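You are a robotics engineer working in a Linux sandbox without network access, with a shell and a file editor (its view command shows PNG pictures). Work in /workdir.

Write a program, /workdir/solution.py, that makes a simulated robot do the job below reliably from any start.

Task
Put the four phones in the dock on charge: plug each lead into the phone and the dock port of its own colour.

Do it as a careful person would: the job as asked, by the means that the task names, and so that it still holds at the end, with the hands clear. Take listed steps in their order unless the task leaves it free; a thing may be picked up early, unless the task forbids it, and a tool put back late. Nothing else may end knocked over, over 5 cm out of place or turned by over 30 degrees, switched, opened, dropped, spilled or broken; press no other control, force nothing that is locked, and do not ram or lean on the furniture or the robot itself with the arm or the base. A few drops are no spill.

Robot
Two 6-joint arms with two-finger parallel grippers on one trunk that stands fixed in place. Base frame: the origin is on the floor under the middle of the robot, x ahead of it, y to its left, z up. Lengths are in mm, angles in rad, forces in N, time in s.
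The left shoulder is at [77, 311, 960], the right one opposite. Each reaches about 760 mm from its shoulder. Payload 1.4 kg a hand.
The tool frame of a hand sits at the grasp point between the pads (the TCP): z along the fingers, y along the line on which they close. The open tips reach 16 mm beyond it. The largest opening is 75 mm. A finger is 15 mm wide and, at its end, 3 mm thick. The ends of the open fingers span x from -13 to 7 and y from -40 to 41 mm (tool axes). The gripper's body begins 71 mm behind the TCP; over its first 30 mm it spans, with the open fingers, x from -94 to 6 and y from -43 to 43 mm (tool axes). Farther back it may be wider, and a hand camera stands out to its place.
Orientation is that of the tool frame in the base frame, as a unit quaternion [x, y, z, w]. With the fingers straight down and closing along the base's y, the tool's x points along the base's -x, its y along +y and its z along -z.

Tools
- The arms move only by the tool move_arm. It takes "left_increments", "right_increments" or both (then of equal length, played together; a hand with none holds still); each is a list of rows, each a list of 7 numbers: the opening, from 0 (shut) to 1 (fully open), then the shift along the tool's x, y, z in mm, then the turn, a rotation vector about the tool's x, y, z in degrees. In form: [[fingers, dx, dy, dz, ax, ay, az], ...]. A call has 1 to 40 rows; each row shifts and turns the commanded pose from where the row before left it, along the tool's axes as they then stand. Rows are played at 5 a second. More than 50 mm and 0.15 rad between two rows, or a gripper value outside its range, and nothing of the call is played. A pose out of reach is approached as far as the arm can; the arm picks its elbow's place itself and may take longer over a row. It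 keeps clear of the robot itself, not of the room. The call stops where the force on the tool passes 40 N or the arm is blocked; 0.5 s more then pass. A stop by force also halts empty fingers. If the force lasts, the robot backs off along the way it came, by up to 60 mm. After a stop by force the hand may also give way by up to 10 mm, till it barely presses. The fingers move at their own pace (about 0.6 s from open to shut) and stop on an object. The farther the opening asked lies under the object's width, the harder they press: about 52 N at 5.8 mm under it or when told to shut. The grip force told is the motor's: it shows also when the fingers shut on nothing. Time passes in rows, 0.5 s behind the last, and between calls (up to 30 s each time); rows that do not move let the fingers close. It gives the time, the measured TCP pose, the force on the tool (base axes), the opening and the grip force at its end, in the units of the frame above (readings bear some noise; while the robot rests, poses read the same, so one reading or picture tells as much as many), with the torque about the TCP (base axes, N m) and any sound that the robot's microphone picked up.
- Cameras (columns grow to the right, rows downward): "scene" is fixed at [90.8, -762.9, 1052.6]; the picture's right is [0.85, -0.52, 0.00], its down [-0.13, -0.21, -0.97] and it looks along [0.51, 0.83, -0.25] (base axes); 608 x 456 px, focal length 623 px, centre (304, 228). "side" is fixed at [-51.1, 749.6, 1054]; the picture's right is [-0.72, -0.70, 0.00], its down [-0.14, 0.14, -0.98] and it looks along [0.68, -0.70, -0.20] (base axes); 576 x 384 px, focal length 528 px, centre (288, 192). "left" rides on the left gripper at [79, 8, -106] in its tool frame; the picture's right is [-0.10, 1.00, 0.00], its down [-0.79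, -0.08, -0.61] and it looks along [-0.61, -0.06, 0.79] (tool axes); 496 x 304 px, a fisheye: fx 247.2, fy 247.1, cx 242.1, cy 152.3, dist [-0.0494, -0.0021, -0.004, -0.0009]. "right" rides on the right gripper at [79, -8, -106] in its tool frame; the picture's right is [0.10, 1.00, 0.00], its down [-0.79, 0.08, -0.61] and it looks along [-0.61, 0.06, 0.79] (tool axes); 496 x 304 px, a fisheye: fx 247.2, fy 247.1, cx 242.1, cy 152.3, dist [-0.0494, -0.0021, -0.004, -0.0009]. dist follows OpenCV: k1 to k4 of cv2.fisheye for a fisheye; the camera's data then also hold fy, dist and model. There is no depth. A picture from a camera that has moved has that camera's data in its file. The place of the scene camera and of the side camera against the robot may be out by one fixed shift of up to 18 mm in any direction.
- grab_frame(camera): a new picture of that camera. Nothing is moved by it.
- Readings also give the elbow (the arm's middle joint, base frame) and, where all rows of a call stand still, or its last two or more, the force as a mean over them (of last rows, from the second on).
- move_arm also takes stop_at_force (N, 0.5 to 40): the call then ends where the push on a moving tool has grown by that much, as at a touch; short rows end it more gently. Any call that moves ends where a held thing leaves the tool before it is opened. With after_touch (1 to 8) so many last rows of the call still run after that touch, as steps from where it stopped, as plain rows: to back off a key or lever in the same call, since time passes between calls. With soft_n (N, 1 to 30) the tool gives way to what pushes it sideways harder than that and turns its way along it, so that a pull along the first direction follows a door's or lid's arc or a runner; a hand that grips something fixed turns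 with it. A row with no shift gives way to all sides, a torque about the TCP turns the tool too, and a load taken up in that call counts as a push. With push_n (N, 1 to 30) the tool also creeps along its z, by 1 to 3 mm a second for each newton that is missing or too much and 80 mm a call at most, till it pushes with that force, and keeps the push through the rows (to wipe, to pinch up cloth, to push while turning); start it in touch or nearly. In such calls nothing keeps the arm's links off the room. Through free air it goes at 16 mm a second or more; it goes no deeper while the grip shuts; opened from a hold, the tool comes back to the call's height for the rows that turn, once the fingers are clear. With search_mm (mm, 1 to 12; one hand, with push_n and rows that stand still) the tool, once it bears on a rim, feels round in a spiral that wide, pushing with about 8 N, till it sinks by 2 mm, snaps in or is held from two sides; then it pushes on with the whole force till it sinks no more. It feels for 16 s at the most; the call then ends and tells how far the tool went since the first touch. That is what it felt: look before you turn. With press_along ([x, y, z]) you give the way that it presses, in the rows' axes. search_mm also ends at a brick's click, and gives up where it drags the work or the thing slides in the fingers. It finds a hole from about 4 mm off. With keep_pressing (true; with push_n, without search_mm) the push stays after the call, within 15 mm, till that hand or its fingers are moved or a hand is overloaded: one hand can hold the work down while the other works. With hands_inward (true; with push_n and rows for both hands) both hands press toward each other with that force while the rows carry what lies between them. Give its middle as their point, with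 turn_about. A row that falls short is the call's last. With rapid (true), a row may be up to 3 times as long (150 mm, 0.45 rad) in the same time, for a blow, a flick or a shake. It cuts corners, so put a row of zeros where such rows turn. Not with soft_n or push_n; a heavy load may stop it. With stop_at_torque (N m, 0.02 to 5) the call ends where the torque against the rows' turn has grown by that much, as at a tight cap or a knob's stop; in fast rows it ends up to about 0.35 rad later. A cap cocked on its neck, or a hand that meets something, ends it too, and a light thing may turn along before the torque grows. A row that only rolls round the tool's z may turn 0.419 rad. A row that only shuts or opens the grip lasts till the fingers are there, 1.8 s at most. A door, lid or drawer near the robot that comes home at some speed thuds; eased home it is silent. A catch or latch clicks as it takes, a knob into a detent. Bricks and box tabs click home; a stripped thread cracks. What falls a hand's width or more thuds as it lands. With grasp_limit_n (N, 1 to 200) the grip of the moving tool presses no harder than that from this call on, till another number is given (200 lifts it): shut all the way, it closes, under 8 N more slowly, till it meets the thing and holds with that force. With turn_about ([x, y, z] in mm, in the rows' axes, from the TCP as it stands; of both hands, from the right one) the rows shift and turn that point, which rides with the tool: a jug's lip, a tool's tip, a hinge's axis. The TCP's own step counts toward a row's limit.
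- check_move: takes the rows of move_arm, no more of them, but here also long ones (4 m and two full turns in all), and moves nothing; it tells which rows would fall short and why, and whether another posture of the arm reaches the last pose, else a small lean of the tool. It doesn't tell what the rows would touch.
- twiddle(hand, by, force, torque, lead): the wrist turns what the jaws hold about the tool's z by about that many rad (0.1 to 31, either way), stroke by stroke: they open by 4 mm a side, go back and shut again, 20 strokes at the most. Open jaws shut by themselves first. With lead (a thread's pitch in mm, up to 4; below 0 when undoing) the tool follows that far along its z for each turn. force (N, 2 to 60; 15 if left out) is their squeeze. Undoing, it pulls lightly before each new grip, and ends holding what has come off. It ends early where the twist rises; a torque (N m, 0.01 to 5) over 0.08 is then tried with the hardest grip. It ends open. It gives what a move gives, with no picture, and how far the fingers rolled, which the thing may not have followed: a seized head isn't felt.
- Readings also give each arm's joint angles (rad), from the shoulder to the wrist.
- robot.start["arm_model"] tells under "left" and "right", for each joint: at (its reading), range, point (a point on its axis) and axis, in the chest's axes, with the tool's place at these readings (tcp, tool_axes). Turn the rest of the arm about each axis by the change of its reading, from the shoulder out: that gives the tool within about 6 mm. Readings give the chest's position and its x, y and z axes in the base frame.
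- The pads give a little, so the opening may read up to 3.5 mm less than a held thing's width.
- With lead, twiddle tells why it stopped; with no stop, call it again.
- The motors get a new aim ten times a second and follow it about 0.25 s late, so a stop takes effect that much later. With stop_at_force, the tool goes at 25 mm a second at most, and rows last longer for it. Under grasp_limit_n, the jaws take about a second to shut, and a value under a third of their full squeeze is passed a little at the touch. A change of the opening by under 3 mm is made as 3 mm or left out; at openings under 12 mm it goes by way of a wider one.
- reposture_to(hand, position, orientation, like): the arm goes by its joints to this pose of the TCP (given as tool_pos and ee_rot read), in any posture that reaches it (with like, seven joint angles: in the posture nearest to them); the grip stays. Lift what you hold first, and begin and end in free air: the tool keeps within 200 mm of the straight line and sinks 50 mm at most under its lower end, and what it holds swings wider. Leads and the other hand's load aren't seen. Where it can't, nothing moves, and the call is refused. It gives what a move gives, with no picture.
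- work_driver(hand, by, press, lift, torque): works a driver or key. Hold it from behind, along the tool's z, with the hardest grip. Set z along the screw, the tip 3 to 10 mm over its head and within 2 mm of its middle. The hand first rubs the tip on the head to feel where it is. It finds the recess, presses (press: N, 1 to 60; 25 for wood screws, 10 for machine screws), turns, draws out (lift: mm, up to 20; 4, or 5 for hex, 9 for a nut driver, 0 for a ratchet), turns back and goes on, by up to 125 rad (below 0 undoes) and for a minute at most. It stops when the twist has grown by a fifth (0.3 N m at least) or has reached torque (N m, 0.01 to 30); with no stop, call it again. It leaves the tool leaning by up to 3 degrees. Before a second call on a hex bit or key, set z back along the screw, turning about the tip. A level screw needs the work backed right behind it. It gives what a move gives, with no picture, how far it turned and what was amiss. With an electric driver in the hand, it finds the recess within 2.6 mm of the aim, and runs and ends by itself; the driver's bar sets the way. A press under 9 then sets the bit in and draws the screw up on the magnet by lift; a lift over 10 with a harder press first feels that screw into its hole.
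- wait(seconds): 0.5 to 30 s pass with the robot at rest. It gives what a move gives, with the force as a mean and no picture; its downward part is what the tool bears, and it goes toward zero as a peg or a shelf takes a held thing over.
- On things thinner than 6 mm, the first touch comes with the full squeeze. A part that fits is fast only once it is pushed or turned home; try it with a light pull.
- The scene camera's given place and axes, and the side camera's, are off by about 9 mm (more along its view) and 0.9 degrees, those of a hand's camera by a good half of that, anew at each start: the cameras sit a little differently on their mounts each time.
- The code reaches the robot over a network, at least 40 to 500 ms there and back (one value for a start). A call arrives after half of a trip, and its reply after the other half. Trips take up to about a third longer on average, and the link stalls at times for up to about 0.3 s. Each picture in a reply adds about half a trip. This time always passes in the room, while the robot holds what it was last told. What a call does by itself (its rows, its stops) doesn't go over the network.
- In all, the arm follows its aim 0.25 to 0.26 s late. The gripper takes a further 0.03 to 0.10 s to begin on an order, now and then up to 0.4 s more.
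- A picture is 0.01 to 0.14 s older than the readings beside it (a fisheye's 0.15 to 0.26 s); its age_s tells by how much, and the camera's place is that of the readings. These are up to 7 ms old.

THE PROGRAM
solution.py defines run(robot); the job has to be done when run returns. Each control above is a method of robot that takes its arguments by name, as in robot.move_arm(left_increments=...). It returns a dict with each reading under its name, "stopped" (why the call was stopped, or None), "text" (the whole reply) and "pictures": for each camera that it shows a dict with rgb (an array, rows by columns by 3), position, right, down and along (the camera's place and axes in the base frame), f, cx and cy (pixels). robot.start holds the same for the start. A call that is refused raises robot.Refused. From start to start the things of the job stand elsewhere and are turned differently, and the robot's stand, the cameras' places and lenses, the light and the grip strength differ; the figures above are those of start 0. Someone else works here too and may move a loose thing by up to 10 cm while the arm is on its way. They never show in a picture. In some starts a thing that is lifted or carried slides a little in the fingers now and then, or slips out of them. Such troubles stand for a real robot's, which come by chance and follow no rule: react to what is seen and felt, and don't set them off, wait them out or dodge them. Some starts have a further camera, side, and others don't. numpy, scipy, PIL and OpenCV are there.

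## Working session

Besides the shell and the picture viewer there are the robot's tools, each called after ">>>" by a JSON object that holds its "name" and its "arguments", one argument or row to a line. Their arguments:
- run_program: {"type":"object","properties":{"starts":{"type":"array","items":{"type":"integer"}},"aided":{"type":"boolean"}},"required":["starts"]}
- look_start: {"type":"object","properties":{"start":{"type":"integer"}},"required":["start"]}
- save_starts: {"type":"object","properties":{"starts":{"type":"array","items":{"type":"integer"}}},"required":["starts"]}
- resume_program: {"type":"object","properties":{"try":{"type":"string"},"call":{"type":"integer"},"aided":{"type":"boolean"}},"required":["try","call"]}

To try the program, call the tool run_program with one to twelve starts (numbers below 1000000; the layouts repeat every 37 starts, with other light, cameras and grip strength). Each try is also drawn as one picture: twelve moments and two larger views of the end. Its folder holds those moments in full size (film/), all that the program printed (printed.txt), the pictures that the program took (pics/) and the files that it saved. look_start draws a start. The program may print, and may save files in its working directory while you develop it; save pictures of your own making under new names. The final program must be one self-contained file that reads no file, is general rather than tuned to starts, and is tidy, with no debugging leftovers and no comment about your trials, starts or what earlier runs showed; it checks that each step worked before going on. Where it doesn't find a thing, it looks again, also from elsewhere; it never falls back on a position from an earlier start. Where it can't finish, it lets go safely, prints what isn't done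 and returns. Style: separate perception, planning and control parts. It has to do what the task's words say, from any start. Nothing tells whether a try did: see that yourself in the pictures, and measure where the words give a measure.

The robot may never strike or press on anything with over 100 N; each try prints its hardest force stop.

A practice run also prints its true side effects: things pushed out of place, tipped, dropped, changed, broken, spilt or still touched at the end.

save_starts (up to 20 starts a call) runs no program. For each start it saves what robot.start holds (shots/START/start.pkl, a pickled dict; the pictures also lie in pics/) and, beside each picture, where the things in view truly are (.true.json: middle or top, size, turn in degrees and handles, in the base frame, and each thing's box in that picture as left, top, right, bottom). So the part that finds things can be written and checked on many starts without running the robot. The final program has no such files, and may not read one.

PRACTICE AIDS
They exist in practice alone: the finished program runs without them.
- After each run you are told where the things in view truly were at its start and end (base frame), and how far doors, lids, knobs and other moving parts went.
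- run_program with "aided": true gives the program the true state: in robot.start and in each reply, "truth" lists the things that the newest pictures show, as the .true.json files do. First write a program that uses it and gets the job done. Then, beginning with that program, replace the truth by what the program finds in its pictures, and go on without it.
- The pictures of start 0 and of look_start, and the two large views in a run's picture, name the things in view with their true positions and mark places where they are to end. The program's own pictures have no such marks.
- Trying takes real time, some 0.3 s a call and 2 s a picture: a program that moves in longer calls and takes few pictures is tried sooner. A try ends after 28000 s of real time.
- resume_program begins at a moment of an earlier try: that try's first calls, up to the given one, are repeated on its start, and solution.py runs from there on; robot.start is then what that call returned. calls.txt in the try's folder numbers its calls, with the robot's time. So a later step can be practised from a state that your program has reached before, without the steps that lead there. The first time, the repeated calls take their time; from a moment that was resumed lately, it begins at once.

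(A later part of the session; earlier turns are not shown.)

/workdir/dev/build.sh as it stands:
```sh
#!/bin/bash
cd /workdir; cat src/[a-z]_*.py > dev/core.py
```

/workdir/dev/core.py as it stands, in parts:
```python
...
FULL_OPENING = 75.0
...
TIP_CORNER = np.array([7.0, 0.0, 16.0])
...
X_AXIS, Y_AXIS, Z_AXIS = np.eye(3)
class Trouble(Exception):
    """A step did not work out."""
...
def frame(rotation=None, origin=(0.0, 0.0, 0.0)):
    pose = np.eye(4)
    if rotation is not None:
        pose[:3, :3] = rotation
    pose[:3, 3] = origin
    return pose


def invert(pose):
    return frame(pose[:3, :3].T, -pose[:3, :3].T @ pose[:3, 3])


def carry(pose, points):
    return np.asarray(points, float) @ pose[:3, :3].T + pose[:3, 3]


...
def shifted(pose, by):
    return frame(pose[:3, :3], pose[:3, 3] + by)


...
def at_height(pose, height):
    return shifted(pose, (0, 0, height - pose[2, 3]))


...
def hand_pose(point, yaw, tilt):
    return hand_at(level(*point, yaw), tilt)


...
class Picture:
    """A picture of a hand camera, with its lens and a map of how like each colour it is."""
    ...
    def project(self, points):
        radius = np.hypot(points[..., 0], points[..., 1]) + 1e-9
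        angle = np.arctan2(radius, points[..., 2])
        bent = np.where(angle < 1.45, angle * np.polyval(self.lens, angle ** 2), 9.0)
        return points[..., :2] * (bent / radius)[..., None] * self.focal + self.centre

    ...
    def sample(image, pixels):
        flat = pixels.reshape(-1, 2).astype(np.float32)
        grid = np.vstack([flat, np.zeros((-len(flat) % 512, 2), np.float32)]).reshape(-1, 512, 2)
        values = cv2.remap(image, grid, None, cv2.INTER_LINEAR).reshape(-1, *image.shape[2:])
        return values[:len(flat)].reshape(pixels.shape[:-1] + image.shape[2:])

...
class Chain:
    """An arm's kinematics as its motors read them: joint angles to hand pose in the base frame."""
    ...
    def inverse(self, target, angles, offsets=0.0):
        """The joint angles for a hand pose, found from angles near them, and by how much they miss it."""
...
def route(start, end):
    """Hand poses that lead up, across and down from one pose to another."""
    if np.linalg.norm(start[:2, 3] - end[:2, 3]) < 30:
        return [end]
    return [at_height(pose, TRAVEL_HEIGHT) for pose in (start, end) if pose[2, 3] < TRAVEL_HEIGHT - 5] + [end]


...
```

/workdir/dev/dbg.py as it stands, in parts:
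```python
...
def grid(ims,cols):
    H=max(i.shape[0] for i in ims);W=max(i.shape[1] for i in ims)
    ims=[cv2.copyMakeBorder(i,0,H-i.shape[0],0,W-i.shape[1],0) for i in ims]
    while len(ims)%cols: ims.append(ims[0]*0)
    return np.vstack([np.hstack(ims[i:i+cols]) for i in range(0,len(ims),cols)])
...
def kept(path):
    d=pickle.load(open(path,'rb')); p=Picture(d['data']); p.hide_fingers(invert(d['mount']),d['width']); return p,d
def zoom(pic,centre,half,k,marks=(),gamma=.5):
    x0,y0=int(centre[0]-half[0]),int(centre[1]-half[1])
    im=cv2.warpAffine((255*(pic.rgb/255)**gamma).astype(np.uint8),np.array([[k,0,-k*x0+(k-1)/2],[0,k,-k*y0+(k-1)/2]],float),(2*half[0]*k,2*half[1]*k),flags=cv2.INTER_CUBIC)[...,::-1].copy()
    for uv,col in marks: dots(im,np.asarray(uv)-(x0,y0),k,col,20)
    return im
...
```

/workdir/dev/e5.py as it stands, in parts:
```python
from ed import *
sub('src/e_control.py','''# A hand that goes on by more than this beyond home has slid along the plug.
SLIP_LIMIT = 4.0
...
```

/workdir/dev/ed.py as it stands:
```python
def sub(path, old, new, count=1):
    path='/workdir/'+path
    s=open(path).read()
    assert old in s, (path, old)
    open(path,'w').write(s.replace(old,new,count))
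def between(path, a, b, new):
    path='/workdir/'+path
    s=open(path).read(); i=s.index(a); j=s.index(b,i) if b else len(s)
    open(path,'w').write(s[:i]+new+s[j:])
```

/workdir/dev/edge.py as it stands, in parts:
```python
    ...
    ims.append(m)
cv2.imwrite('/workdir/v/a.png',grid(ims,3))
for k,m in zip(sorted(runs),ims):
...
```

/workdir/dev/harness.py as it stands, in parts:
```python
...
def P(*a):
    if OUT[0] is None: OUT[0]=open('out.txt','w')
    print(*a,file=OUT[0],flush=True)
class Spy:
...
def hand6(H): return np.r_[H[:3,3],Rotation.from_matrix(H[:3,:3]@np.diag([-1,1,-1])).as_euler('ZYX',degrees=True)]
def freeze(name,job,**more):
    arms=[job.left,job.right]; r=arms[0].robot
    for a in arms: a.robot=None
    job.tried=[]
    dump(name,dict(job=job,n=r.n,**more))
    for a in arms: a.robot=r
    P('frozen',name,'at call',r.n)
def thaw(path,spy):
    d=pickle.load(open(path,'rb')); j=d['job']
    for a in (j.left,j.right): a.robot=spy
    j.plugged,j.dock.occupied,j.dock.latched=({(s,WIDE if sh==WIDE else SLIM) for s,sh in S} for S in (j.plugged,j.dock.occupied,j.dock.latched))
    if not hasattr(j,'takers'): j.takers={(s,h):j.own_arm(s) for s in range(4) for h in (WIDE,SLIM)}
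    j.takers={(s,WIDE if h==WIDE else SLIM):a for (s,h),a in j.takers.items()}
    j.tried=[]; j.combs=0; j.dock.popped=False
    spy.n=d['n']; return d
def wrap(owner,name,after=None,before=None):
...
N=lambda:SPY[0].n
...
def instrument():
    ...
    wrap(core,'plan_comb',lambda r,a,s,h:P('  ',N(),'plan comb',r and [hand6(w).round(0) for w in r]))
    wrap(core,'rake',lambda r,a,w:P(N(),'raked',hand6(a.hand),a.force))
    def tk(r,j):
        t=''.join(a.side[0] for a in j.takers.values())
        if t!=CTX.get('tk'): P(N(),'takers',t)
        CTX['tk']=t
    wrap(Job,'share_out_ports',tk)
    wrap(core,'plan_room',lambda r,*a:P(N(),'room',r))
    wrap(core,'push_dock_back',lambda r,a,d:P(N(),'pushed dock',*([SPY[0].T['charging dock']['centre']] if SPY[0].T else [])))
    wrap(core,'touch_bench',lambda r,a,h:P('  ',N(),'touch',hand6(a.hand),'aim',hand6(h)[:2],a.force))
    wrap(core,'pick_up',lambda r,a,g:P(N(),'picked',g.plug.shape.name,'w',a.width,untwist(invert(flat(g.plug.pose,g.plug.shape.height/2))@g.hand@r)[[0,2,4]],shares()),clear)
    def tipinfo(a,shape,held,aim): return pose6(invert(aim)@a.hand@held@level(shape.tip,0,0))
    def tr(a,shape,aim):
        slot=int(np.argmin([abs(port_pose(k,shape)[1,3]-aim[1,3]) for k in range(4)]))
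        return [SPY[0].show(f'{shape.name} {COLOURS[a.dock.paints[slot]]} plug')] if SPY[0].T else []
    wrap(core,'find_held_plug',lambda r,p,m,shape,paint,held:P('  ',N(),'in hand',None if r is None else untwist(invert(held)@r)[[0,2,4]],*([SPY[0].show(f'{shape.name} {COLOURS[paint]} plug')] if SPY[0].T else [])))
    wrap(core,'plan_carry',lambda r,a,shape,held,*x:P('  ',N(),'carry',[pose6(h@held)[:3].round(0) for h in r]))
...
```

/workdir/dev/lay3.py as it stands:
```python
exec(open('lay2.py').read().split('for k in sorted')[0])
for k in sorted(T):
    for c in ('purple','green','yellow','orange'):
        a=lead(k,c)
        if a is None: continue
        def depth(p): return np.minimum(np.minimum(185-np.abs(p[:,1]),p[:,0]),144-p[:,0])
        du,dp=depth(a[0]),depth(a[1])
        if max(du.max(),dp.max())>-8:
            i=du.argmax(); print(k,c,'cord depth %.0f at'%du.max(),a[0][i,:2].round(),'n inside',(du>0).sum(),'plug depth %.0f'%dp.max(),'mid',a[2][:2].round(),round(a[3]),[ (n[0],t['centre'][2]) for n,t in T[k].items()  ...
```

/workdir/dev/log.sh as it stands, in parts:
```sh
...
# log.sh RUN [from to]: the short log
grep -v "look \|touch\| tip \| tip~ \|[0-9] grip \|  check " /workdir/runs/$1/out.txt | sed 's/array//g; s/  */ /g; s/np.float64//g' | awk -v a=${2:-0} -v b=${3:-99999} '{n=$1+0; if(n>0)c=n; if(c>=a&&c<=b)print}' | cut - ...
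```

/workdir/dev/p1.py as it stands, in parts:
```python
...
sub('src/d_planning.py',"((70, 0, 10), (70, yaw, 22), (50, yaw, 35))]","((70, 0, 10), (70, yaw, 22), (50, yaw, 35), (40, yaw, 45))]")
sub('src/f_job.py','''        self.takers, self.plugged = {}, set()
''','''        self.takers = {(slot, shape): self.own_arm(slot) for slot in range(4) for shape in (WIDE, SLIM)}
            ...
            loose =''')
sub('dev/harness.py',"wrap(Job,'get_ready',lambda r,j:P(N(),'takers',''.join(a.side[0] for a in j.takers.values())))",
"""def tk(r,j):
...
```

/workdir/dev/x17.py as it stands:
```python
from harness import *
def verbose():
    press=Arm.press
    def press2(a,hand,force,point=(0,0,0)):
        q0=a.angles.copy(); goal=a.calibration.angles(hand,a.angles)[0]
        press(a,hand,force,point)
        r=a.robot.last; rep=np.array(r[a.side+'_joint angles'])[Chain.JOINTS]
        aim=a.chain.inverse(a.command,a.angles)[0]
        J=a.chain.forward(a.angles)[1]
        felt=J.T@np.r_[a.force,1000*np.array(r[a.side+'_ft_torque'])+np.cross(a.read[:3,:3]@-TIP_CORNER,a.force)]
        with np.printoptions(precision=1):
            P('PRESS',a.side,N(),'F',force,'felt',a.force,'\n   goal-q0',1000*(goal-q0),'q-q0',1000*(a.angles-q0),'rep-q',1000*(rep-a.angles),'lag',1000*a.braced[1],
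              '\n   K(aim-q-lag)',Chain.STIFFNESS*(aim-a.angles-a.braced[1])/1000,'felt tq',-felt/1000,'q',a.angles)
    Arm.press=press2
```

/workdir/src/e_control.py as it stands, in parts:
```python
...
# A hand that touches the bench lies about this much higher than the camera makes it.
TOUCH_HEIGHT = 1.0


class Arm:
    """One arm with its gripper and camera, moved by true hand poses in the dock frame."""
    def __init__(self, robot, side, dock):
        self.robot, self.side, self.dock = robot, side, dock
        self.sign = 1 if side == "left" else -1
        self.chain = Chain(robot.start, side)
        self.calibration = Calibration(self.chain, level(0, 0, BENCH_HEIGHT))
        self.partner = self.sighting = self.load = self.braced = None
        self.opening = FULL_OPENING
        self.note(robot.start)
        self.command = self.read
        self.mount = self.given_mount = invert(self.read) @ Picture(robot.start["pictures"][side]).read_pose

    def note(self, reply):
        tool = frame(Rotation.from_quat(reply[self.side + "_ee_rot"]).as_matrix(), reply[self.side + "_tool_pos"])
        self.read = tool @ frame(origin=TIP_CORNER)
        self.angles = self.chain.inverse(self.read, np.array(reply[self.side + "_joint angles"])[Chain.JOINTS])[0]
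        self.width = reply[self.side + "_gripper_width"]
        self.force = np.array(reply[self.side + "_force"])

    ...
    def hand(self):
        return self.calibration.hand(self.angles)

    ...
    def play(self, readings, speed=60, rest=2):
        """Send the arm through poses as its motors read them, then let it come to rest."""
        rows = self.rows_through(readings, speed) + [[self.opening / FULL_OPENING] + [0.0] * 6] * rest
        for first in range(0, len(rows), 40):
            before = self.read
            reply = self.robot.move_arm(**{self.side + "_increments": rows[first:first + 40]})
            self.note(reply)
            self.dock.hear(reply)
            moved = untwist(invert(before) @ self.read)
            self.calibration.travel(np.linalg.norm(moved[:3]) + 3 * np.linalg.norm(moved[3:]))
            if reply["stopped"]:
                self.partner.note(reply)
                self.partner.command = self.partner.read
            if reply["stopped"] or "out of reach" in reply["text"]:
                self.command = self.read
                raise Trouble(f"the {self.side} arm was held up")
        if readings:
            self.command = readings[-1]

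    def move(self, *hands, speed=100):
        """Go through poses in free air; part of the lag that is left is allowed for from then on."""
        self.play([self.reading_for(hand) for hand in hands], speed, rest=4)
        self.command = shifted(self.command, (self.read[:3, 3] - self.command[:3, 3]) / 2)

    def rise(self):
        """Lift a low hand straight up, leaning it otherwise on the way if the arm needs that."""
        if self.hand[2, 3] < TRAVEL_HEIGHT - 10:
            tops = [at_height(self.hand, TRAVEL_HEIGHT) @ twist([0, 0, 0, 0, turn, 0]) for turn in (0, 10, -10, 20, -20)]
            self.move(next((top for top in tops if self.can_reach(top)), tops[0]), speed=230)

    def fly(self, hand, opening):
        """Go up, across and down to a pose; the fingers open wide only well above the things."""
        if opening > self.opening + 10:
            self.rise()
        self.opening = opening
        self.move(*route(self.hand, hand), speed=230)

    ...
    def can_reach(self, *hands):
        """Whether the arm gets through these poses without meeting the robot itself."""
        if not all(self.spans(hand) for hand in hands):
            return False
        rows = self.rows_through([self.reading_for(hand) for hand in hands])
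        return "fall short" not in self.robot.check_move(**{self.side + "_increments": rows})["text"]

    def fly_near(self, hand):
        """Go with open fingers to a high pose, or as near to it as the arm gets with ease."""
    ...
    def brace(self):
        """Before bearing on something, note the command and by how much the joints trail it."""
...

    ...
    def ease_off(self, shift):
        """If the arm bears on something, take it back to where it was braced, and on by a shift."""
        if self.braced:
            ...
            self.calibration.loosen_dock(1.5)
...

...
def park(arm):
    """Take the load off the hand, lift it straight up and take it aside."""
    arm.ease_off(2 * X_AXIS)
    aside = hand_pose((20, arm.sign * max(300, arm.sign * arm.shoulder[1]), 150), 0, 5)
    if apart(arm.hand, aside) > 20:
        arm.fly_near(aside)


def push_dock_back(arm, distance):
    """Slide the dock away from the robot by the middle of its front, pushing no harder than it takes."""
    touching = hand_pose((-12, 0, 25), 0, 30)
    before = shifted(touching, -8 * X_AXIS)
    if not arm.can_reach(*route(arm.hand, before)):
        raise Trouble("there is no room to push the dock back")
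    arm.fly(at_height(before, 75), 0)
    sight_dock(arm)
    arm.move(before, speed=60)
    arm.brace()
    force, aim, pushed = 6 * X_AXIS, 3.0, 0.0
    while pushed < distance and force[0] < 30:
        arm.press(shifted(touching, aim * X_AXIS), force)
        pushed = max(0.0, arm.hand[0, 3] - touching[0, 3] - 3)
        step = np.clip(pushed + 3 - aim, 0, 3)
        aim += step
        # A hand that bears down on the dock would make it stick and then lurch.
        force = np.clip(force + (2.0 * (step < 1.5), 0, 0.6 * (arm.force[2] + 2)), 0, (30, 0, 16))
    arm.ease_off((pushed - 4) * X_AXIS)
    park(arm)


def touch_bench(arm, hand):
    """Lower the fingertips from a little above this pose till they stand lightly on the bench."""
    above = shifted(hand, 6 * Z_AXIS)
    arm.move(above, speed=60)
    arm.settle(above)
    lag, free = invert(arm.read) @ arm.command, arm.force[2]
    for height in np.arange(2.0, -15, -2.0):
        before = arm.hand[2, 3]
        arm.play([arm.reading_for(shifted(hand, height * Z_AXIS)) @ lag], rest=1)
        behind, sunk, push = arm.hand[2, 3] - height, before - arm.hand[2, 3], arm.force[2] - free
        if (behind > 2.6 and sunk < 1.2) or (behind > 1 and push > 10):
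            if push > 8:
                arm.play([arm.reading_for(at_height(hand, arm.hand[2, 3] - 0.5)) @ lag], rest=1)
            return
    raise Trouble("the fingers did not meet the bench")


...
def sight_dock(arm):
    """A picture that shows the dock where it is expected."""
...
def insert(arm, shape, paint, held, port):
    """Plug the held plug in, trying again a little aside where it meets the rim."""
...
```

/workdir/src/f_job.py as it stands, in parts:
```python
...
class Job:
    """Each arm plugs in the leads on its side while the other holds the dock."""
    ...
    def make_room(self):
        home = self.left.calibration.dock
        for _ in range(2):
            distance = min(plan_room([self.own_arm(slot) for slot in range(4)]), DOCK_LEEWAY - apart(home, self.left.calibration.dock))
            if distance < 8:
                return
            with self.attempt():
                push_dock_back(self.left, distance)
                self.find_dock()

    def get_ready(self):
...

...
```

```bash
cd /workdir/dev; cat > p2.py <<'E'
from ed import *
sub('src/e_control.py','''        self.opening = FULL_OPENING
        self.note(robot.start)
''','''        self.opening, self.adrift = FULL_OPENING, False
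        self.note(robot.start)
''')
sub('src/e_control.py','''            if reply["stopped"]:
                self.partner.note(reply)
                self.partner.command = self.partner.read
            if reply["stopped"] or "out of reach" in reply["text"]:
                self.command = self.read
                raise Trouble(f"the {self.side} arm was held up")
        if readings:
            self.command = readings[-1]
''','''            if reply["stopped"] or "out of reach" in reply["text"]:
                for arm in (self, self.partner) if reply["stopped"] else (self,):
                    arm.note(reply)
                    arm.command, arm.adrift = arm.read, True
                raise Trouble(f"the {self.side} arm was held up")
        if readings:
            self.command = readings[-1]

    def anchor(self):
        """After a stop the commanded pose is only roughly known: set it anew, in free air."""
        if self.adrift:
            self.command, self.adrift = self.read, False
            tool = self.command @ frame(origin=-TIP_CORNER)
            self.note(self.robot.reposture_to(hand=self.side, position=tool[:3, 3].tolist(), like=self.posture,
                                              orientation=Rotation.from_matrix(tool[:3, :3]).as_quat().tolist()))
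''')
sub('src/e_control.py','''        self.angles = self.chain.inverse(self.read, np.array(reply[self.side + "_joint angles"])[Chain.JOINTS])[0]
''','''        self.posture = list(reply[self.side + "_joint angles"])
        self.angles = self.chain.inverse(self.read, np.array(self.posture)[Chain.JOINTS])[0]
''')
sub('src/e_control.py','''        arm.fly_near(aside)

''','''        arm.fly_near(aside)
    arm.anchor()

''')
between('src/e_control.py','def push_dock_back','def touch_bench','''def push_dock(arm, touching, way, distance):
    """Slide the dock with shut fingers that meet it at this pose, pushing no harder than it takes."""
    before = shifted(touching, -7 * way)
    if not arm.can_reach(*route(arm.hand, before)):
        raise Trouble("there is no room to push the dock")
    arm.fly(at_height(before, 75), 0)
    sight_dock(arm)
    arm.move(before, speed=60)
    arm.brace()
    force, lift, gone = 2.0, 0.0, -7.0
    while gone - HAND_GIVE * force < distance and force < 30:
        rise = np.clip(arm.hand[2, 3] - touching[2, 3], -4, 10)
        arm.press(shifted(touching, (gone + 2) * way + rise * Z_AXIS), force * way + lift * Z_AXIS)
        step = (arm.hand - touching)[:3, 3] @ way - gone
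        gone += step
        force += 2.0 * (step < 1.5)
        # A hand that bears down on the dock would make it stick and then lurch.
        lift = np.clip(lift + 0.5 * (arm.force[2] + 2), -5, 16)
    arm.ease_off((gone - HAND_GIVE * force) * way)
    park(arm)


''')
sub('src/e_control.py','''TOUCH_HEIGHT = 1.0
''','''TOUCH_HEIGHT = 1.0
# How far the fingertips give way for each newton across them, unseen by the motors.
HAND_GIVE = 0.3
''')
sub('src/f_job.py','push_dock_back(self.left, distance)','push_dock(self.left, hand_pose((-12, 0, 25), 0, 30), X_AXIS, distance)')
sub('dev/harness.py',"wrap(core,'push_dock_back',lambda r,a,d:","wrap(core,'push_dock',lambda r,a,*d:")
sub('dev/harness.py',"    for a in (j.left,j.right): a.robot=spy\n","    for a in (j.left,j.right): a.robot=spy; a.adrift=getattr(a,'adrift',False); a.posture=spy.start[a.side+'_joint angles']\n")
E
python p2.py; bash build.sh
cat >> x17.py <<'E'
def brief():
    press=Arm.press
    def press2(a,hand,force,point=(0,0,0)):
        press(a,hand,force,point); a.robot.grab_frame(camera='scene'); t=a.robot.T['charging dock']
        P(N(),'F',force,'felt',a.force,'hand',hand6(a.hand),t['centre'][:2],t['yaw'])
    Arm.press=press2
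E
cat > ../solution.py <<'E'
import sys; sys.path.insert(0,'/workdir/dev')
from harness import *
import x17
def run(robot):
    robot=Spy(robot); instrument(); x17.brief()
    job=Job(robot)
    try: job.get_ready(); freeze('job%03d'%robot.n,job)
    except Exception: P(traceback.format_exc())
E
```

```text
(no output)
```

>>> {"name": "run_program", "arguments": {
  "starts": [51,29,43],
  "aided": true
}}

```text
start 51: the program ran to its end; ended at 163 s after 155 calls; force stops 0; side effects: none; picture: runs/050_start51/film.png
truly, at the start (base frame, mm): yellow lead middle [356.0, 498.0, 722.0]; wide yellow plug middle [419.0, 560.0, 724.0], turned -59.0 degrees; slim yellow plug middle [440.0, 524.0, 724.0], turned -59.0 degrees; purple lead middle [415.0, 446.0, 722.0]; wide purple plug middle [499.0, 472.0, 724.0], turned -86.0 degrees; slim purple plug middle [502.0, 431.0, 724.0], turned -86.0 degrees; green lead middle [463.0, -69.0, 722.0]; wide green plug middle [545.0, -31.0, 724.0], turned -86.0 degrees; slim green plug middle [548.0, -73.0, 724.0], turned -86.0 degrees; orange lead middle [350.0, -202.0, 722.0]; wide orange plug middle [418.0, -146.0, 724.0], turned -64.0 degrees; slim orange plug middle [437.0, -183.0, 724.0], turned -64.0 degrees; yellow phone middle [427.0, 268.0, 771.0], turned -91.0 degrees; purple phone middle [425.0, 186.0, 771.0], turned -91.0 degrees; charging dock middle [427.0, 145.0, 748.0], turned -91.0 degrees; curing lamp key middle [595.0, 440.0, 784.0], slid to -0.0 (shut 0.0, open 2.0)
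truly, at the end (base frame, mm): yellow lead middle [356.0, 498.0, 722.0]; wide yellow plug middle [419.0, 560.0, 724.0], turned -59.0 degrees; slim yellow plug middle [440.0, 524.0, 724.0], turned -59.0 degrees; purple lead middle [415.0, 446.0, 722.0]; wide purple plug middle [499.0, 472.0, 724.0], turned -86.0 degrees; slim purple plug middle [502.0, 431.0, 724.0], turned -86.0 degrees; green lead middle [466.0, -73.0, 722.0]; wide green plug middle [549.0, -33.0, 724.0], turned -75.0 degrees; slim green plug middle [548.0, -73.0, 724.0], turned -86.0 degrees; orange lead middle [350.0, -202.0, 722.0]; wide orange plug middle [418.0, -146.0, 724.0], turned -64.0 degrees; slim orange plug middle [437.0, -183.0, 724.0], turned -64.0 degrees; curing lamp key middle [595.0, 440.0, 784.0], slid to -0.0 (shut 0.0, open 2.0); ultraviolet curing lamp middle [595.0, 480.0, 752.0], turned -90.0 degrees; yellow phone middle [450.0, 267.0, 771.0], turned -93.0 degrees; green circuit board middle [575.0, 330.0, 721.0], turned 85.0 degrees
truly, parts that move: curing lamp key slides from 0 (shut) to 2 (open) mm: -0 at the start, -0 to -0 on the way, -0 at the end

start 29: the program ran to its end; ended at 177 s after 189 calls; force stops 0; side effects: none; picture: runs/050_start29/film.png
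truly, at the start (base frame, mm): yellow lead middle [379.0, 390.0, 722.0]; wide yellow plug middle [466.0, 406.0, 724.0], turned -94.0 degrees; slim yellow plug middle [463.0, 364.0, 724.0], turned -94.0 degrees; purple lead middle [432.0, 286.0, 722.0]; wide purple plug middle [516.0, 313.0, 724.0], turned -86.0 degrees; slim purple plug middle [519.0, 271.0, 724.0], turned -86.0 degrees; green lead middle [351.0, -195.0, 722.0]; wide green plug middle [436.0, -171.0, 724.0], turned -88.0 degrees; slim green plug middle [438.0, -213.0, 724.0], turned -88.0 degrees; orange lead middle [309.0, -321.0, 722.0]; wide orange plug middle [389.0, -286.0, 724.0], turned -80.0 degrees; slim orange plug middle [397.0, -327.0, 724.0], turned -80.0 degrees; orange phone middle [410.0, -70.0, 771.0], turned -93.0 degrees; green phone middle [414.0, 11.0, 771.0], turned -93.0 degrees; purple phone middle [418.0, 93.0, 771.0], turned -93.0 degrees; charging dock middle [419.0, 52.0, 748.0], turned -93.0 degrees
truly, at the end (base frame, mm): yellow lead middle [379.0, 390.0, 722.0]; wide yellow plug middle [466.0, 406.0, 724.0], turned -94.0 degrees; slim yellow plug middle [463.0, 364.0, 724.0], turned -94.0 degrees; purple lead middle [432.0, 286.0, 722.0]; wide purple plug middle [516.0, 313.0, 724.0], turned -86.0 degrees; slim purple plug middle [519.0, 271.0, 724.0], turned -86.0 degrees; green lead middle [351.0, -195.0, 722.0]; wide green plug middle [436.0, -171.0, 724.0], turned -88.0 degrees; slim green plug middle [438.0, -213.0, 724.0], turned -88.0 degrees; orange lead middle [309.0, -321.0, 722.0]; wide orange plug middle [389.0, -286.0, 724.0], turned -80.0 degrees; slim orange plug middle [397.0, -327.0, 724.0], turned -80.0 degrees; curing lamp key middle [595.0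, 340.0, 784.0], slid to -0.0 (shut 0.0, open 2.0); yellow phone middle [440.0, 173.0, 771.0], turned -92.0 degrees; ultraviolet curing lamp middle [595.0, 380.0, 752.0], turned -90.0 degrees; green circuit board middle [575.0, 230.0, 721.0], turned 85.0 degrees
truly, parts that move: curing lamp key slides from 0 (shut) to 2 (open) mm: -0 at the start, -0 to -0 on the way, -0 at the end

start 43: the program ran to its end; ended at 49 s after 50 calls; force stops 0; side effects: none; picture: runs/050_start43/film.png
truly, at the start (base frame, mm): yellow lead middle [341.0, 428.0, 722.0]; wide yellow plug middle [429.0, 422.0, 724.0], turned -108.0 degrees; slim yellow plug middle [416.0, 382.0, 724.0], turned -108.0 degrees; purple lead middle [307.0, 339.0, 722.0]; wide purple plug middle [395.0, 330.0, 724.0], turned -110.0 degrees; slim purple plug middle [381.0, 290.0, 724.0], turned -110.0 degrees; green lead middle [326.0, -182.0, 722.0]; wide green plug middle [412.0, -164.0, 724.0], turned -92.0 degrees; slim green plug middle [411.0, -206.0, 724.0], turned -92.0 degrees; orange lead middle [448.0, -219.0, 722.0]; wide orange plug middle [511.0, -152.0, 724.0], turned -74.0 degrees; slim orange plug middle [523.0, -192.0, 724.0], turned -74.0 degrees; yellow phone middle [437.0, 193.0, 771.0], turned -89.0 degrees; purple phone middle [439.0, 111.0, 771.0], turned -89.0 degrees; charging dock middle [443.0, 70.0, 748.0], turned -89.0 degrees; green phone middle [440.0, 29.0, 771.0], turned -89.0 degrees
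truly, at the end (base frame, mm): yellow lead middle [341.0, 428.0, 722.0]; wide yellow plug middle [429.0, 422.0, 724.0], turned -108.0 degrees; slim yellow plug middle [416.0, 382.0, 724.0], turned -108.0 degrees; purple lead middle [307.0, 339.0, 722.0]; wide purple plug middle [395.0, 330.0, 724.0], turned -110.0 degrees; slim purple plug middle [381.0, 290.0, 724.0], turned -110.0 degrees; green lead middle [326.0, -182.0, 722.0]; wide green plug middle [412.0, -164.0, 724.0], turned -92.0 degrees; slim green plug middle [411.0, -206.0, 724.0], turned -92.0 degrees; orange lead middle [448.0, -219.0, 722.0]; wide orange plug middle [511.0, -152.0, 724.0], turned -74.0 degrees; slim orange plug middle [523.0, -192.0, 724.0], turned -74.0 degrees; yellow phone middle [437.0, 193.0, 771.0], turned -89.0 degrees; curing lamp key middle [595.0, 340.0, 784.0], slid to -0.0 (shut 0.0, open 2.0); ultraviolet curing lamp middle [595.0, 380.0, 752.0], turned -90.0 degrees; microfibre cloth middle [596.0, -277.0, 723.0], its own corners [[665.0, -344.0, 723.0], [661.0, -214.0, 725.0], [531.0, -213.0, 723.0], [535.0, -342.0, 723.0]], 100% lying open
truly, parts that move: curing lamp key slides from 0 (shut) to 2 (open) mm: -0 at the start, -0 to -0 on the way, -0 at the end
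```

```bash
cd /workdir/dev; for s in 51 29; do grep -v "look \|touch\|  check " ../runs/050_start$s/out.txt | sed 's/array//g; s/  */ /g; s/np.float64//g; s/\[ /[/g' | cut -c1-130; done
```

```text
20 located left [351.7 150. 714. -1.2 -0.1 0.5 0.6 -0.4 0.3 -1.5] [-3.2 0.2 0.7]
40 located right [351.7 144.2 716.7 -2.4 -0.7 0.6 0.4 0.7 -0.8 -3.2] [3.3 -2.6 -7.5]
66 room 20
72 F [2. 0. 0.] felt [-3.6 -0.6 1.7] hand [-12.2 -0.7 27.7 0.6 -30.8 -0.1] [427.0, 145.0] -91.0
74 F [2. 0. 1.9] felt [-7. 0.7 2.8] hand [-11.8 -0.6 28. 0.3 -29.4 -0.4] [427.0, 145.0] -91.0
76 F [4. 0. 4.2] felt [-7.4 -1.3 5.7] hand [-11.1 -0.8 28.7 0.1 -29.5 -0.1] [427.0, 145.0] -91.0
78 F [6. 0. 8.1] felt [-9. -1.6 -6.5] hand [-10. -0.8 29.7 0.4 -29.5 -0.3] [427.0, 145.0] -91.0
80 F [8. 0. 5.8] felt [-10.3 -1.6 -4. ] hand [-9.5 -0.8 29.9 0.5 -29.6 -0.3] [427.0, 145.0] -91.0
82 F [10. 0. 4.8] felt [-12.8 0.7 -4. ] hand [-8.9 -0.6 30.5 0.5 -29.3 -0.2] [427.0, 145.0] -91.0
84 F [12. 0. 3.8] felt [-15.4 -1. -5.4] hand [-8.4 -0.5 30.8 0.7 -29.3 -0.1] [427.0, 145.0] -92.0
86 F [14. 0. 2.1] felt [-16.2 -1.6 -2.7] hand [-8. -0.4 30.8 0.6 -29.3 -0.2] [427.0, 145.0] -92.0
88 F [16. 0. 1.8] felt [-18.2 -0.5 -3. ] hand [-7.1 -0.1 31.4 0.8 -29.3 -0. ] [427.0, 145.0] -92.0
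90 F [18. 0. 1.3] felt [-21.8 2.3 -3.6] hand [-3.8 1.1 32.8 0.7 -30. 0.2] [430.0, 145.0] -92.0
92 F [18. 0. 0.5] felt [-21.7 0.5 -1.1] hand [-3.5 1.4 32.9 0.7 -29.6 0.3] [430.0, 145.0] -92.0
94 F [20. 0. 0.9] felt [-17.4 -1.2 -1.9] hand [2.7 5.5 35.4 0.6 -30.7 1.5] [435.0, 146.0] -93.0
96 F [20. 0. 1.] felt [-23.9 2.4 0.7] hand [3.1 7.7 36. 0.2 -29.7 2.1] [435.0, 146.0] -93.0
98 F [22. 0. 2.3] felt [-22. 0.8 -0.7] hand [8.2 7.6 38.4 0.2 -30.3 2.3] [440.0, 146.0] -93.0
100 F [22. 0. 3.] felt [-20.6 0.9 3. ] hand [13.4 7.2 38.4 0.2 -30.3 2.3] [446.0, 146.0] -93.0
102 F [22. 0. 5.5] felt [-22.4 1.8 1. ] hand [21.3 6.7 40.6 0.4 -30.9 2.1] [453.0, 145.0] -93.0
107 pushed dock [455.0, 145.0, 748.0]
125 located left [381.2 152.5 715.4 -2.3 0.1 0.4 -0. 0.5 0.4 -1. ] [-3.4 0.2 0.7]
145 located right [376.7 146.3 722.7 -3.6 -0.6 0.2 0. 1.2 -1.1 -3.7] [3.4 -2.6 -7.7]
155 room 0
frozen job155 at call 155
20 located left [342.1 60.5 718.4 -2.5 0.1 0.3 0.3 0.8 1.2 -0.2] [4.3 -5.4 -2.7]
40 located right [340.3 53.3 720.9 -3.5 -0.1 0.2 0.1 1.5 0.2 -2. ] [-4.4 -3.6 4.9]
74 room 30
80 F [2. 0. 0.] felt [-2.8 2.2 1.6] hand [-12.4 -0.7 27.6 0.6 -31.2 0.2] [419.0, 52.0] -93.0
82 F [2. 0. 1.8] felt [-4.2 2.2 2. ] hand [-11.1 0.7 28.5 0.2 -30.2 0.6] [419.0, 52.0] -93.0
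84 F [4. 0. 3.8] felt [-6.3 0.6 1.6] hand [-10.3 0.9 29.1 0.1 -29.6 0.9] [419.0, 52.0] -93.0
86 F [6. 0. 5.6] felt [-8.4 -1.1 -3.1] hand [-9.5 0.7 29.6 0. -30. 0.7] [419.0, 52.0] -93.0
88 F [8. 0. 5.] felt [-11.2 1.5 -5.1] hand [-8.9 1.1 30.5 0.1 -30. 0.8] [419.0, 52.0] -93.0
90 F [10. 0. 3.5] felt [-12.7 2.3 -3.6] hand [-8.6 1.3 30.6 0.1 -29.7 0.8] [419.0, 52.0] -93.0
92 F [12. 0. 2.7] felt [-12. 0.2 -2.6] hand [-7.9 1.4 30.7 0.2 -29.7 0.9] [419.0, 52.0] -93.0
94 F [14. 0. 2.4] felt [-15.2 -2.1 0.2] hand [-7.1 2.1 30.9 0.2 -29.9 0.9] [419.0, 52.0] -93.0
96 F [16. 0. 3.5] felt [-18.6 0.2 -4. ] hand [-5.4 2.3 31.6 0.6 -30. 0.9] [420.0, 52.0] -93.0
98 F [16. 0. 2.5] felt [-21.5 2. -1.8] hand [-5.3 2.4 31.5 0.4 -29.8 1. ] [420.0, 52.0] -93.0
100 F [18. 0. 2.6] felt [-17.4 0.3 -1.1] hand [2.5 1.8 34.7 0.8 -31.3 0.9] [427.0, 51.0] -92.0
102 F [18. 0. 3.1] felt [-23.4 1.5 -0.5] hand [2.9 5.7 36.6 0.3 -29.7 2.1] [427.0, 51.0] -92.0
104 F [20. 0. 3.8] felt [-19.5 0.7 0.2] hand [6.5 5.4 37.5 0.3 -30.5 1.8] [431.0, 51.0] -92.0
106 F [20. 0. 4.9] felt [-24.1 2.7 0.3] hand [10.5 5.3 38.3 0.4 -30.6 1.9] [434.0, 51.0] -92.0
108 F [20. 0. 6.1] felt [-23.9 3. -0.4] hand [14.4 4.7 40.1 0.6 -30.3 1.8] [438.0, 51.0] -92.0
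110 F [20. 0. 6.9] felt [-22.2 2.2 1.5] hand [19.2 4.7 40. 0.5 -30.7 1.5] [443.0, 51.0] -92.0
115 pushed dock [445.0, 51.0, 748.0]
133 located left [367.9 58. 718.3 -1.9 0.2 0.2 0. 1.1 1.2 0.2] [4.8 -5.2 -2.8]
171 located right [365.7 52.3 722.2 -3.2 -0.1 -0. 0.3 1.5 -0.1 -1.7] [-4.3 -3.6 5. ]
189 room 10
frozen job189 at call 189
```

```bash
cd /workdir/dev; python - <<'E'
from ed import *
sub('src/e_control.py',"while gone - HAND_GIVE * force < distance and force < 30:","while gone - HAND_GIVE * force < distance - 2 and force < 30:")
sub('src/e_control.py',"force += 2.0 * (step < 1.5)\n","force += 2.0 * (step < 1.5) - 1.0 * (step > 3.5)\n")
E
bash build.sh; python lay3.py; for r in 041_start59 041_start58 033_start15 041_start51 036_start38; do echo $r; grep -A3 "== connect" ../runs/$r/out.txt | grep "connect\|plugs" | sed 's/array//g; s/  */ /g; s/np.float64//g' | cut -c1-140 | head -12; done; ls ../runs | grep "^04[2-7]"
```

```text
1 green cord depth 0 at [   0. -185.] n inside 1 plug depth -37 mid [  87. -253.] -27 [('y', 771.0), ('p', 771.0), ('g', 771.0)]
14 green cord depth 6 at [ 137. -179.] n inside 18 plug depth -37 mid [ 195. -195.] 5 [('y', 771.0), ('p', 771.0), ('o', 771.0), ('g', 771.0)]
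15 green cord depth 19 at [  99. -166.] n inside 18 plug depth -59 mid [ 219. -206.] -9 [('y', 771.0), ('p', 771.0), ('o', 772.0), ('g', 772.0)]
16 purple cord depth -7 at [  3. 192.] n inside 0 plug depth -31 mid [117. 246.] 16 [('y', 771.0)]
21 green cord depth -1 at [ 144. -186.] n inside 0 plug depth -67 mid [ 227. -195.] 8 []
22 purple cord depth 7 at [ 27. 178.] n inside 8 plug depth -40 mid [132. 255.] 28 [('o', 771.0), ('g', 771.0), ('p', 772.0)]
041_start59
== connect 1 t 40
 53 plugs purple [('slim', ([154., 244., 4., 29.]), 0.72, 335), ('wide', ([135., 281., 4., 27.]), 0.84, 319)]
== connect 0 t 517
== connect 2 t 645
 660 plugs green [('wide', ([ 94., -217., 4., -12.]), 0.74, 306), ('slim', ([ 78., -257., 4., -16.]), 0.79, 293)]
== connect 3 t 776
 799 plugs orange [('slim', ([ 141., -381., 4., 0.]), 0.67, 332), ('wide', ([ 133., -340., 4., 3.]), 0.65, 318)]
== connect 1 t 974
 1000 plugs purple []
 1003 plugs purple []
== connect 0 t 1004
== connect 1 t 1068
041_start58
== connect 1 t 37
 53 plugs purple [('wide', ([ 94., 278., 4., 10.]), 0.9, 289), ('slim', ([102., 236., 4., 9.]), 0.77, 298)]
== connect 0 t 219
 199 plugs yellow []
 202 plugs yellow []
== connect 2 t 400
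 324 plugs green [('wide', ([ 239., -172., 4., 8.]), 0.92, 403), ('slim', ([ 246., -214., 4., 13.]), 0.76, 398)]
== connect 3 t 585
 466 plugs orange [('wide', ([ 108., -351., 4., -7.]), 0.75, 311), ('slim', ([ 105., -392., 4., -4.]), 0.78, 321)]
033_start15
== connect 1 t 95
 162 plugs purple [('wide', ([ 95., 295., 5., 3.]), 0.96, 297), ('slim', ([ 98., 252., 4., 2.]), 0.86, 302)]
== connect 0 t 218
 328 plugs yellow [('wide', ([131., 406., 4., 20.]), 0.89, 328)]
 331 plugs yellow [('slim', ([140., 365., 3., 23.]), 0.72, 301), ('wide', ([127., 406., 4., 22.]), 0.74, 314)]
== connect 2 t 342
 479 plugs green [('wide', ([ 227., -210., 4., -21.]), 0.83, 385), ('slim', ([ 193., -244., 4., -3.]), 0.84, 357)]
== connect 3 t 719
 1131 plugs orange [('slim', ([ 107., -368., 4., -26.]), 0.85, 313), ('wide', ([ 125., -330., 4., -23.]), 0.84, 315)]
== connect 2 t 828
 1318 plugs green [('slim', ([ -6., -150., 4., -4.]), 0.71, 302), ('wide', ([ 212., -217., 4., -20.]), 0.8, 374)]
== connect 3 t 1086
041_start51
== connect 1 t 146
 206 plugs purple [('wide', ([113., 333., 4., 8.]), 0.96, 314), ('slim', ([119., 291., 4., 7.]), 0.93, 314)]
== connect 0 t 312
 336 plugs yellow [('slim', ([ 44., 384., 3., 24.]), 0.62, 299), ('wide', ([ 24., 419., 4., 23.]), 0.63, 305)]
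== connect 2 t 700
 665 plugs green [('slim', ([ 204., -199., 4., 18.]), 0.81, 380)]
== connect 3 t 1018
 1153 plugs orange [('wide', ([ 89., -291., 4., 33.]), 0.7, 307), ('slim', ([ 114., -323., 4., 36.]), 0.82, 321)]
036_start38
== connect 1 t 37
 53 plugs purple [('wide', ([164., 261., 4., -17.]), 0.92, 337), ('slim', ([151., 221., 4., -18.]), 0.85, 335)]
== connect 0 t 155
 161 plugs yellow [('slim', ([ 48., 342., 3., -16.]), 0.67, 284), ('wide', ([ 63., 379., 4., -23.]), 0.66, 299)]
== connect 2 t 282
 282 plugs green [('wide', ([ 112., -240., 3., -23.]), 0.7, 318), ('slim', ([ 93., -277., 3., -21.]), 0.76, 305)]
== connect 3 t 458
 429 plugs orange [('slim', ([ 30., -405., 3., -41.]), 0.81, 298), ('wide', ([ 56., -371., 4., -38.]), 0.84, 295)]
042_start15
043_start15
044_start15
045_start15
046_start15
047_start15
047_start51
047_start59
```

```bash
cd /workdir/dev; cat > pin.py <<'E'
from dbg import *
cases=[('041_start59',53,1),('041_start58',324,2),('033_start15',479,2),('041_start51',665,2),('036_start38',282,2),('041_start53',53,1)]
ims=[]
for run,n,slot in cases:
    p,d=kept(glob.glob(f'../runs/{run}/{n:03d}_*t.pkl')[0]); cam=d['hand']@d['mount']; s=1 if slot<2 else -1
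    x,y=np.meshgrid(np.arange(-40,250,.4),np.arange(165,265,.4))
    uv=p.project(carry(invert(cam),np.dstack([x,s*y,0*x+2])))
    im=(255*(Picture.sample(p.rgb,uv).clip(0,255)/255)**.7).astype(np.uint8)[...,::-1].copy()
    im[50,100:460:6]=(0,0,255)
    cv2.putText(im,f'{run} {cam[:3,3].round()}',(3,240),0,.55,(0,0,255),2); ims.append(im)
    line=np.array([[[xx,s*(185+o),2] for xx in range(-8,153,8)] for o in (2,4,7,11)])
    uv=p.project(carry(invert(cam),line))
    print(run); print((10*Picture.sample(p.likeness,uv)[...,slot]*Picture.sample(p.visible,uv)).astype(int))
cv2.imwrite('/workdir/v/a.png',grid(ims,2))
E
python pin.py
```

```text
041_start59
[[0 0 0 0 0 0 0 0 0 0 0 0 0 0 0 0 0 0 0 0 0]
 [0 0 1 0 0 0 0 0 0 8 0 0 0 0 0 0 0 0 0 0 0]
 [0 0 9 0 0 0 0 0 0 0 7 0 0 0 0 0 0 0 0 0 0]
 [0 0 2 0 0 0 0 0 0 0 2 0 0 0 0 0 0 0 0 0 0]]
041_start58
[[0 0 0 0 0 0 0 0 0 0 0 0 0 0 0 0 0 0 0 0 0]
 [0 0 0 0 0 0 0 0 0 0 0 0 0 0 2 0 0 0 0 0 0]
 [0 0 0 0 0 0 0 0 0 0 0 0 0 0 0 0 0 0 0 0 0]
 [0 0 0 0 0 0 0 0 0 0 0 0 0 3 0 0 0 0 0 0 0]]
033_start15
[[0 0 0 0 0 0 0 0 0 0 0 0 0 0 0 0 0 0 0 0 0]
 [0 0 0 0 0 0 0 0 0 3 0 0 0 0 0 0 0 0 0 0 0]
 [0 0 0 0 0 0 0 0 0 3 0 0 0 0 0 0 0 0 0 0 0]
 [0 0 0 0 0 0 0 0 0 5 0 0 0 0 0 0 0 0 0 0 0]]
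041_start51
[[0 0 0 0 0 0 0 0 0 0 0 0 0 0 0 0 0 0 0 0 0]
 [0 0 0 0 0 0 0 0 0 0 0 0 0 0 0 0 0 0 0 0 0]
 [0 0 0 0 0 0 0 0 0 0 0 0 0 0 0 0 0 0 0 0 0]
 [0 0 0 0 0 0 0 0 0 0 0 0 0 0 0 0 0 0 0 0 0]]
036_start38
[[0 0 0 0 0 0 0 0 0 0 0 0 0 0 0 0 0 0 0 0 0]
 [0 0 0 0 0 0 0 0 0 0 0 0 0 0 0 0 0 0 0 0 0]
 [0 0 0 0 0 0 0 0 0 0 0 0 0 0 0 0 0 0 0 0 0]
 [0 0 0 0 0 0 0 0 0 0 0 0 0 0 0 0 0 0 0 0 0]]
041_start53
[[0 0 0 0 0 0 0 0 0 0 0 0 0 0 0 0 0 0 0 0 0]
 [0 0 7 9 3 0 0 0 0 0 0 0 0 0 0 0 0 0 0 0 0]
 [0 9 0 2 9 9 0 0 0 0 0 0 0 0 0 0 0 0 0 0 0]
 [9 0 0 0 0 0 9 0 0 0 0 0 0 0 0 0 0 0 0 0 0]]
```

View /workdir/v/a.png

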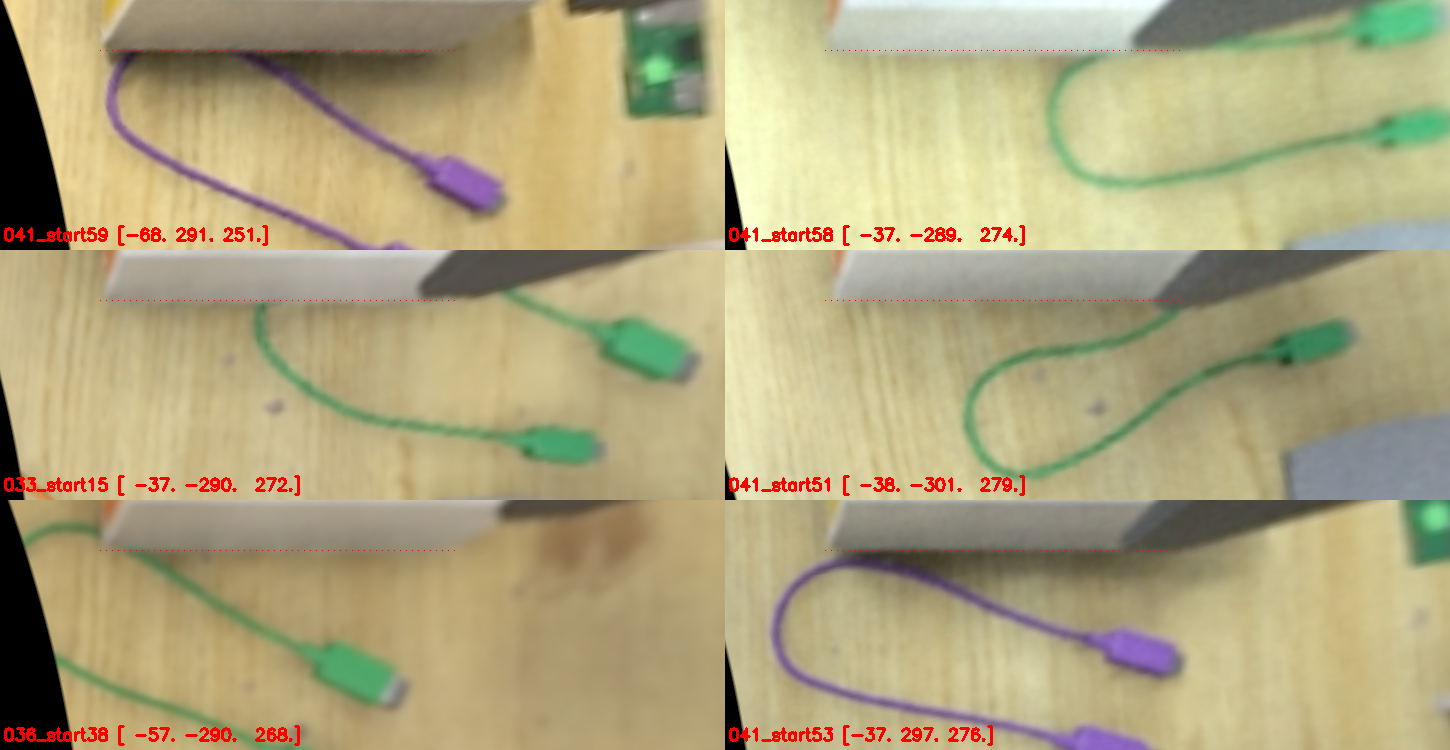

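```bash
cd /workdir/dev; cat > rail.py <<'E'
from dbg import *
best=[]
for f in glob.glob('../runs/036_start4[0-3]/[0-9]*_*t.pkl'):
    d=pickle.load(open(f,'rb'))
    if not d['sighted']: continue
    c=(d['hand']@d['mount'])[:3,3]
    if abs(abs(c[1])-164)<14 and 150<c[2]<215 and c[0]>-30: best.append((c[2],f,c))
best.sort(key=lambda b:b[0])
ims=[]
for _,f,c in best[:6]:
    p,d=kept(f); cam=d['hand']@d['mount']; s=np.sign(c[1])
    x,y=np.meshgrid(np.arange(-10,160,.25),np.arange(140,195,.25))
    uv=p.project(carry(invert(cam),np.dstack([x,s*y,0*x+54])))
    im=(255*(Picture.sample(p.rgb,uv).clip(0,255)/255)**1.2).astype(np.uint8)[...,::-1].copy()
    for yy in (160,170): im[(yy-140)*4,40::40]=(0,0,255); im[(yy-140)*4,41::40]=(0,0,255)
    cv2.putText(im,f'{f[-22:]} {c.round()}',(3,210),0,.55,(0,0,255),2); ims.append(im)
cv2.imwrite('/workdir/v/a.png',grid(ims,2))
E
python rail.py
```

```text
(no output)
```

View /workdir/v/a.png

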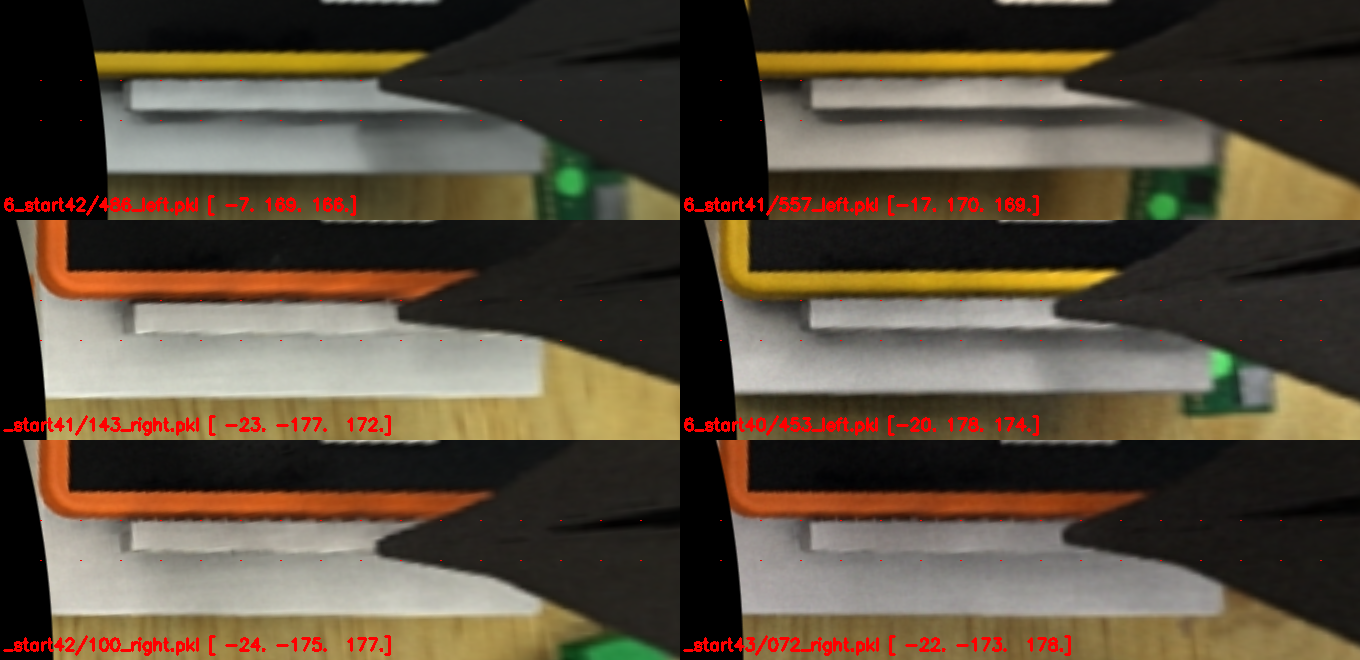

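```bash
cd /workdir/dev; cat > rail2.py <<'E'
from dbg import *
best=[]
for f in glob.glob('../runs/04[2-7]_start*/[0-9]*_*t.pkl')+glob.glob('../runs/033_start1[45]/[0-9]*_*t.pkl'):
    d=pickle.load(open(f,'rb'))
    cam=d['hand']@d['mount']; c=cam[:3,3]
    s=np.sign(c[1]); dist=np.linalg.norm(c-(140,s*175,50))
    if dist>200: continue
    p,d=kept(f); uv=p.project(carry(invert(cam),np.array([[140,s*175,50],[120,s*164,54],[144,s*185,44],[144,s*160,54]])))
    if Picture.sample(p.visible,uv).min()>.9: best.append((dist,f,c,uv[0]))
best.sort(key=lambda b:b[0])
ims=[]
for _,f,c,uv in best[:18:3]:
    p,d=kept(f); im=zoom(p,uv,(75,55),3,gamma=1.1)
    cv2.putText(im,f'{f[-22:]} {c.round()}',(3,20),0,.5,(0,0,255),2); ims.append(im)
cv2.imwrite('/workdir/v/a.png',grid(ims,3))
E
python rail2.py
```

```text
(no output)
```

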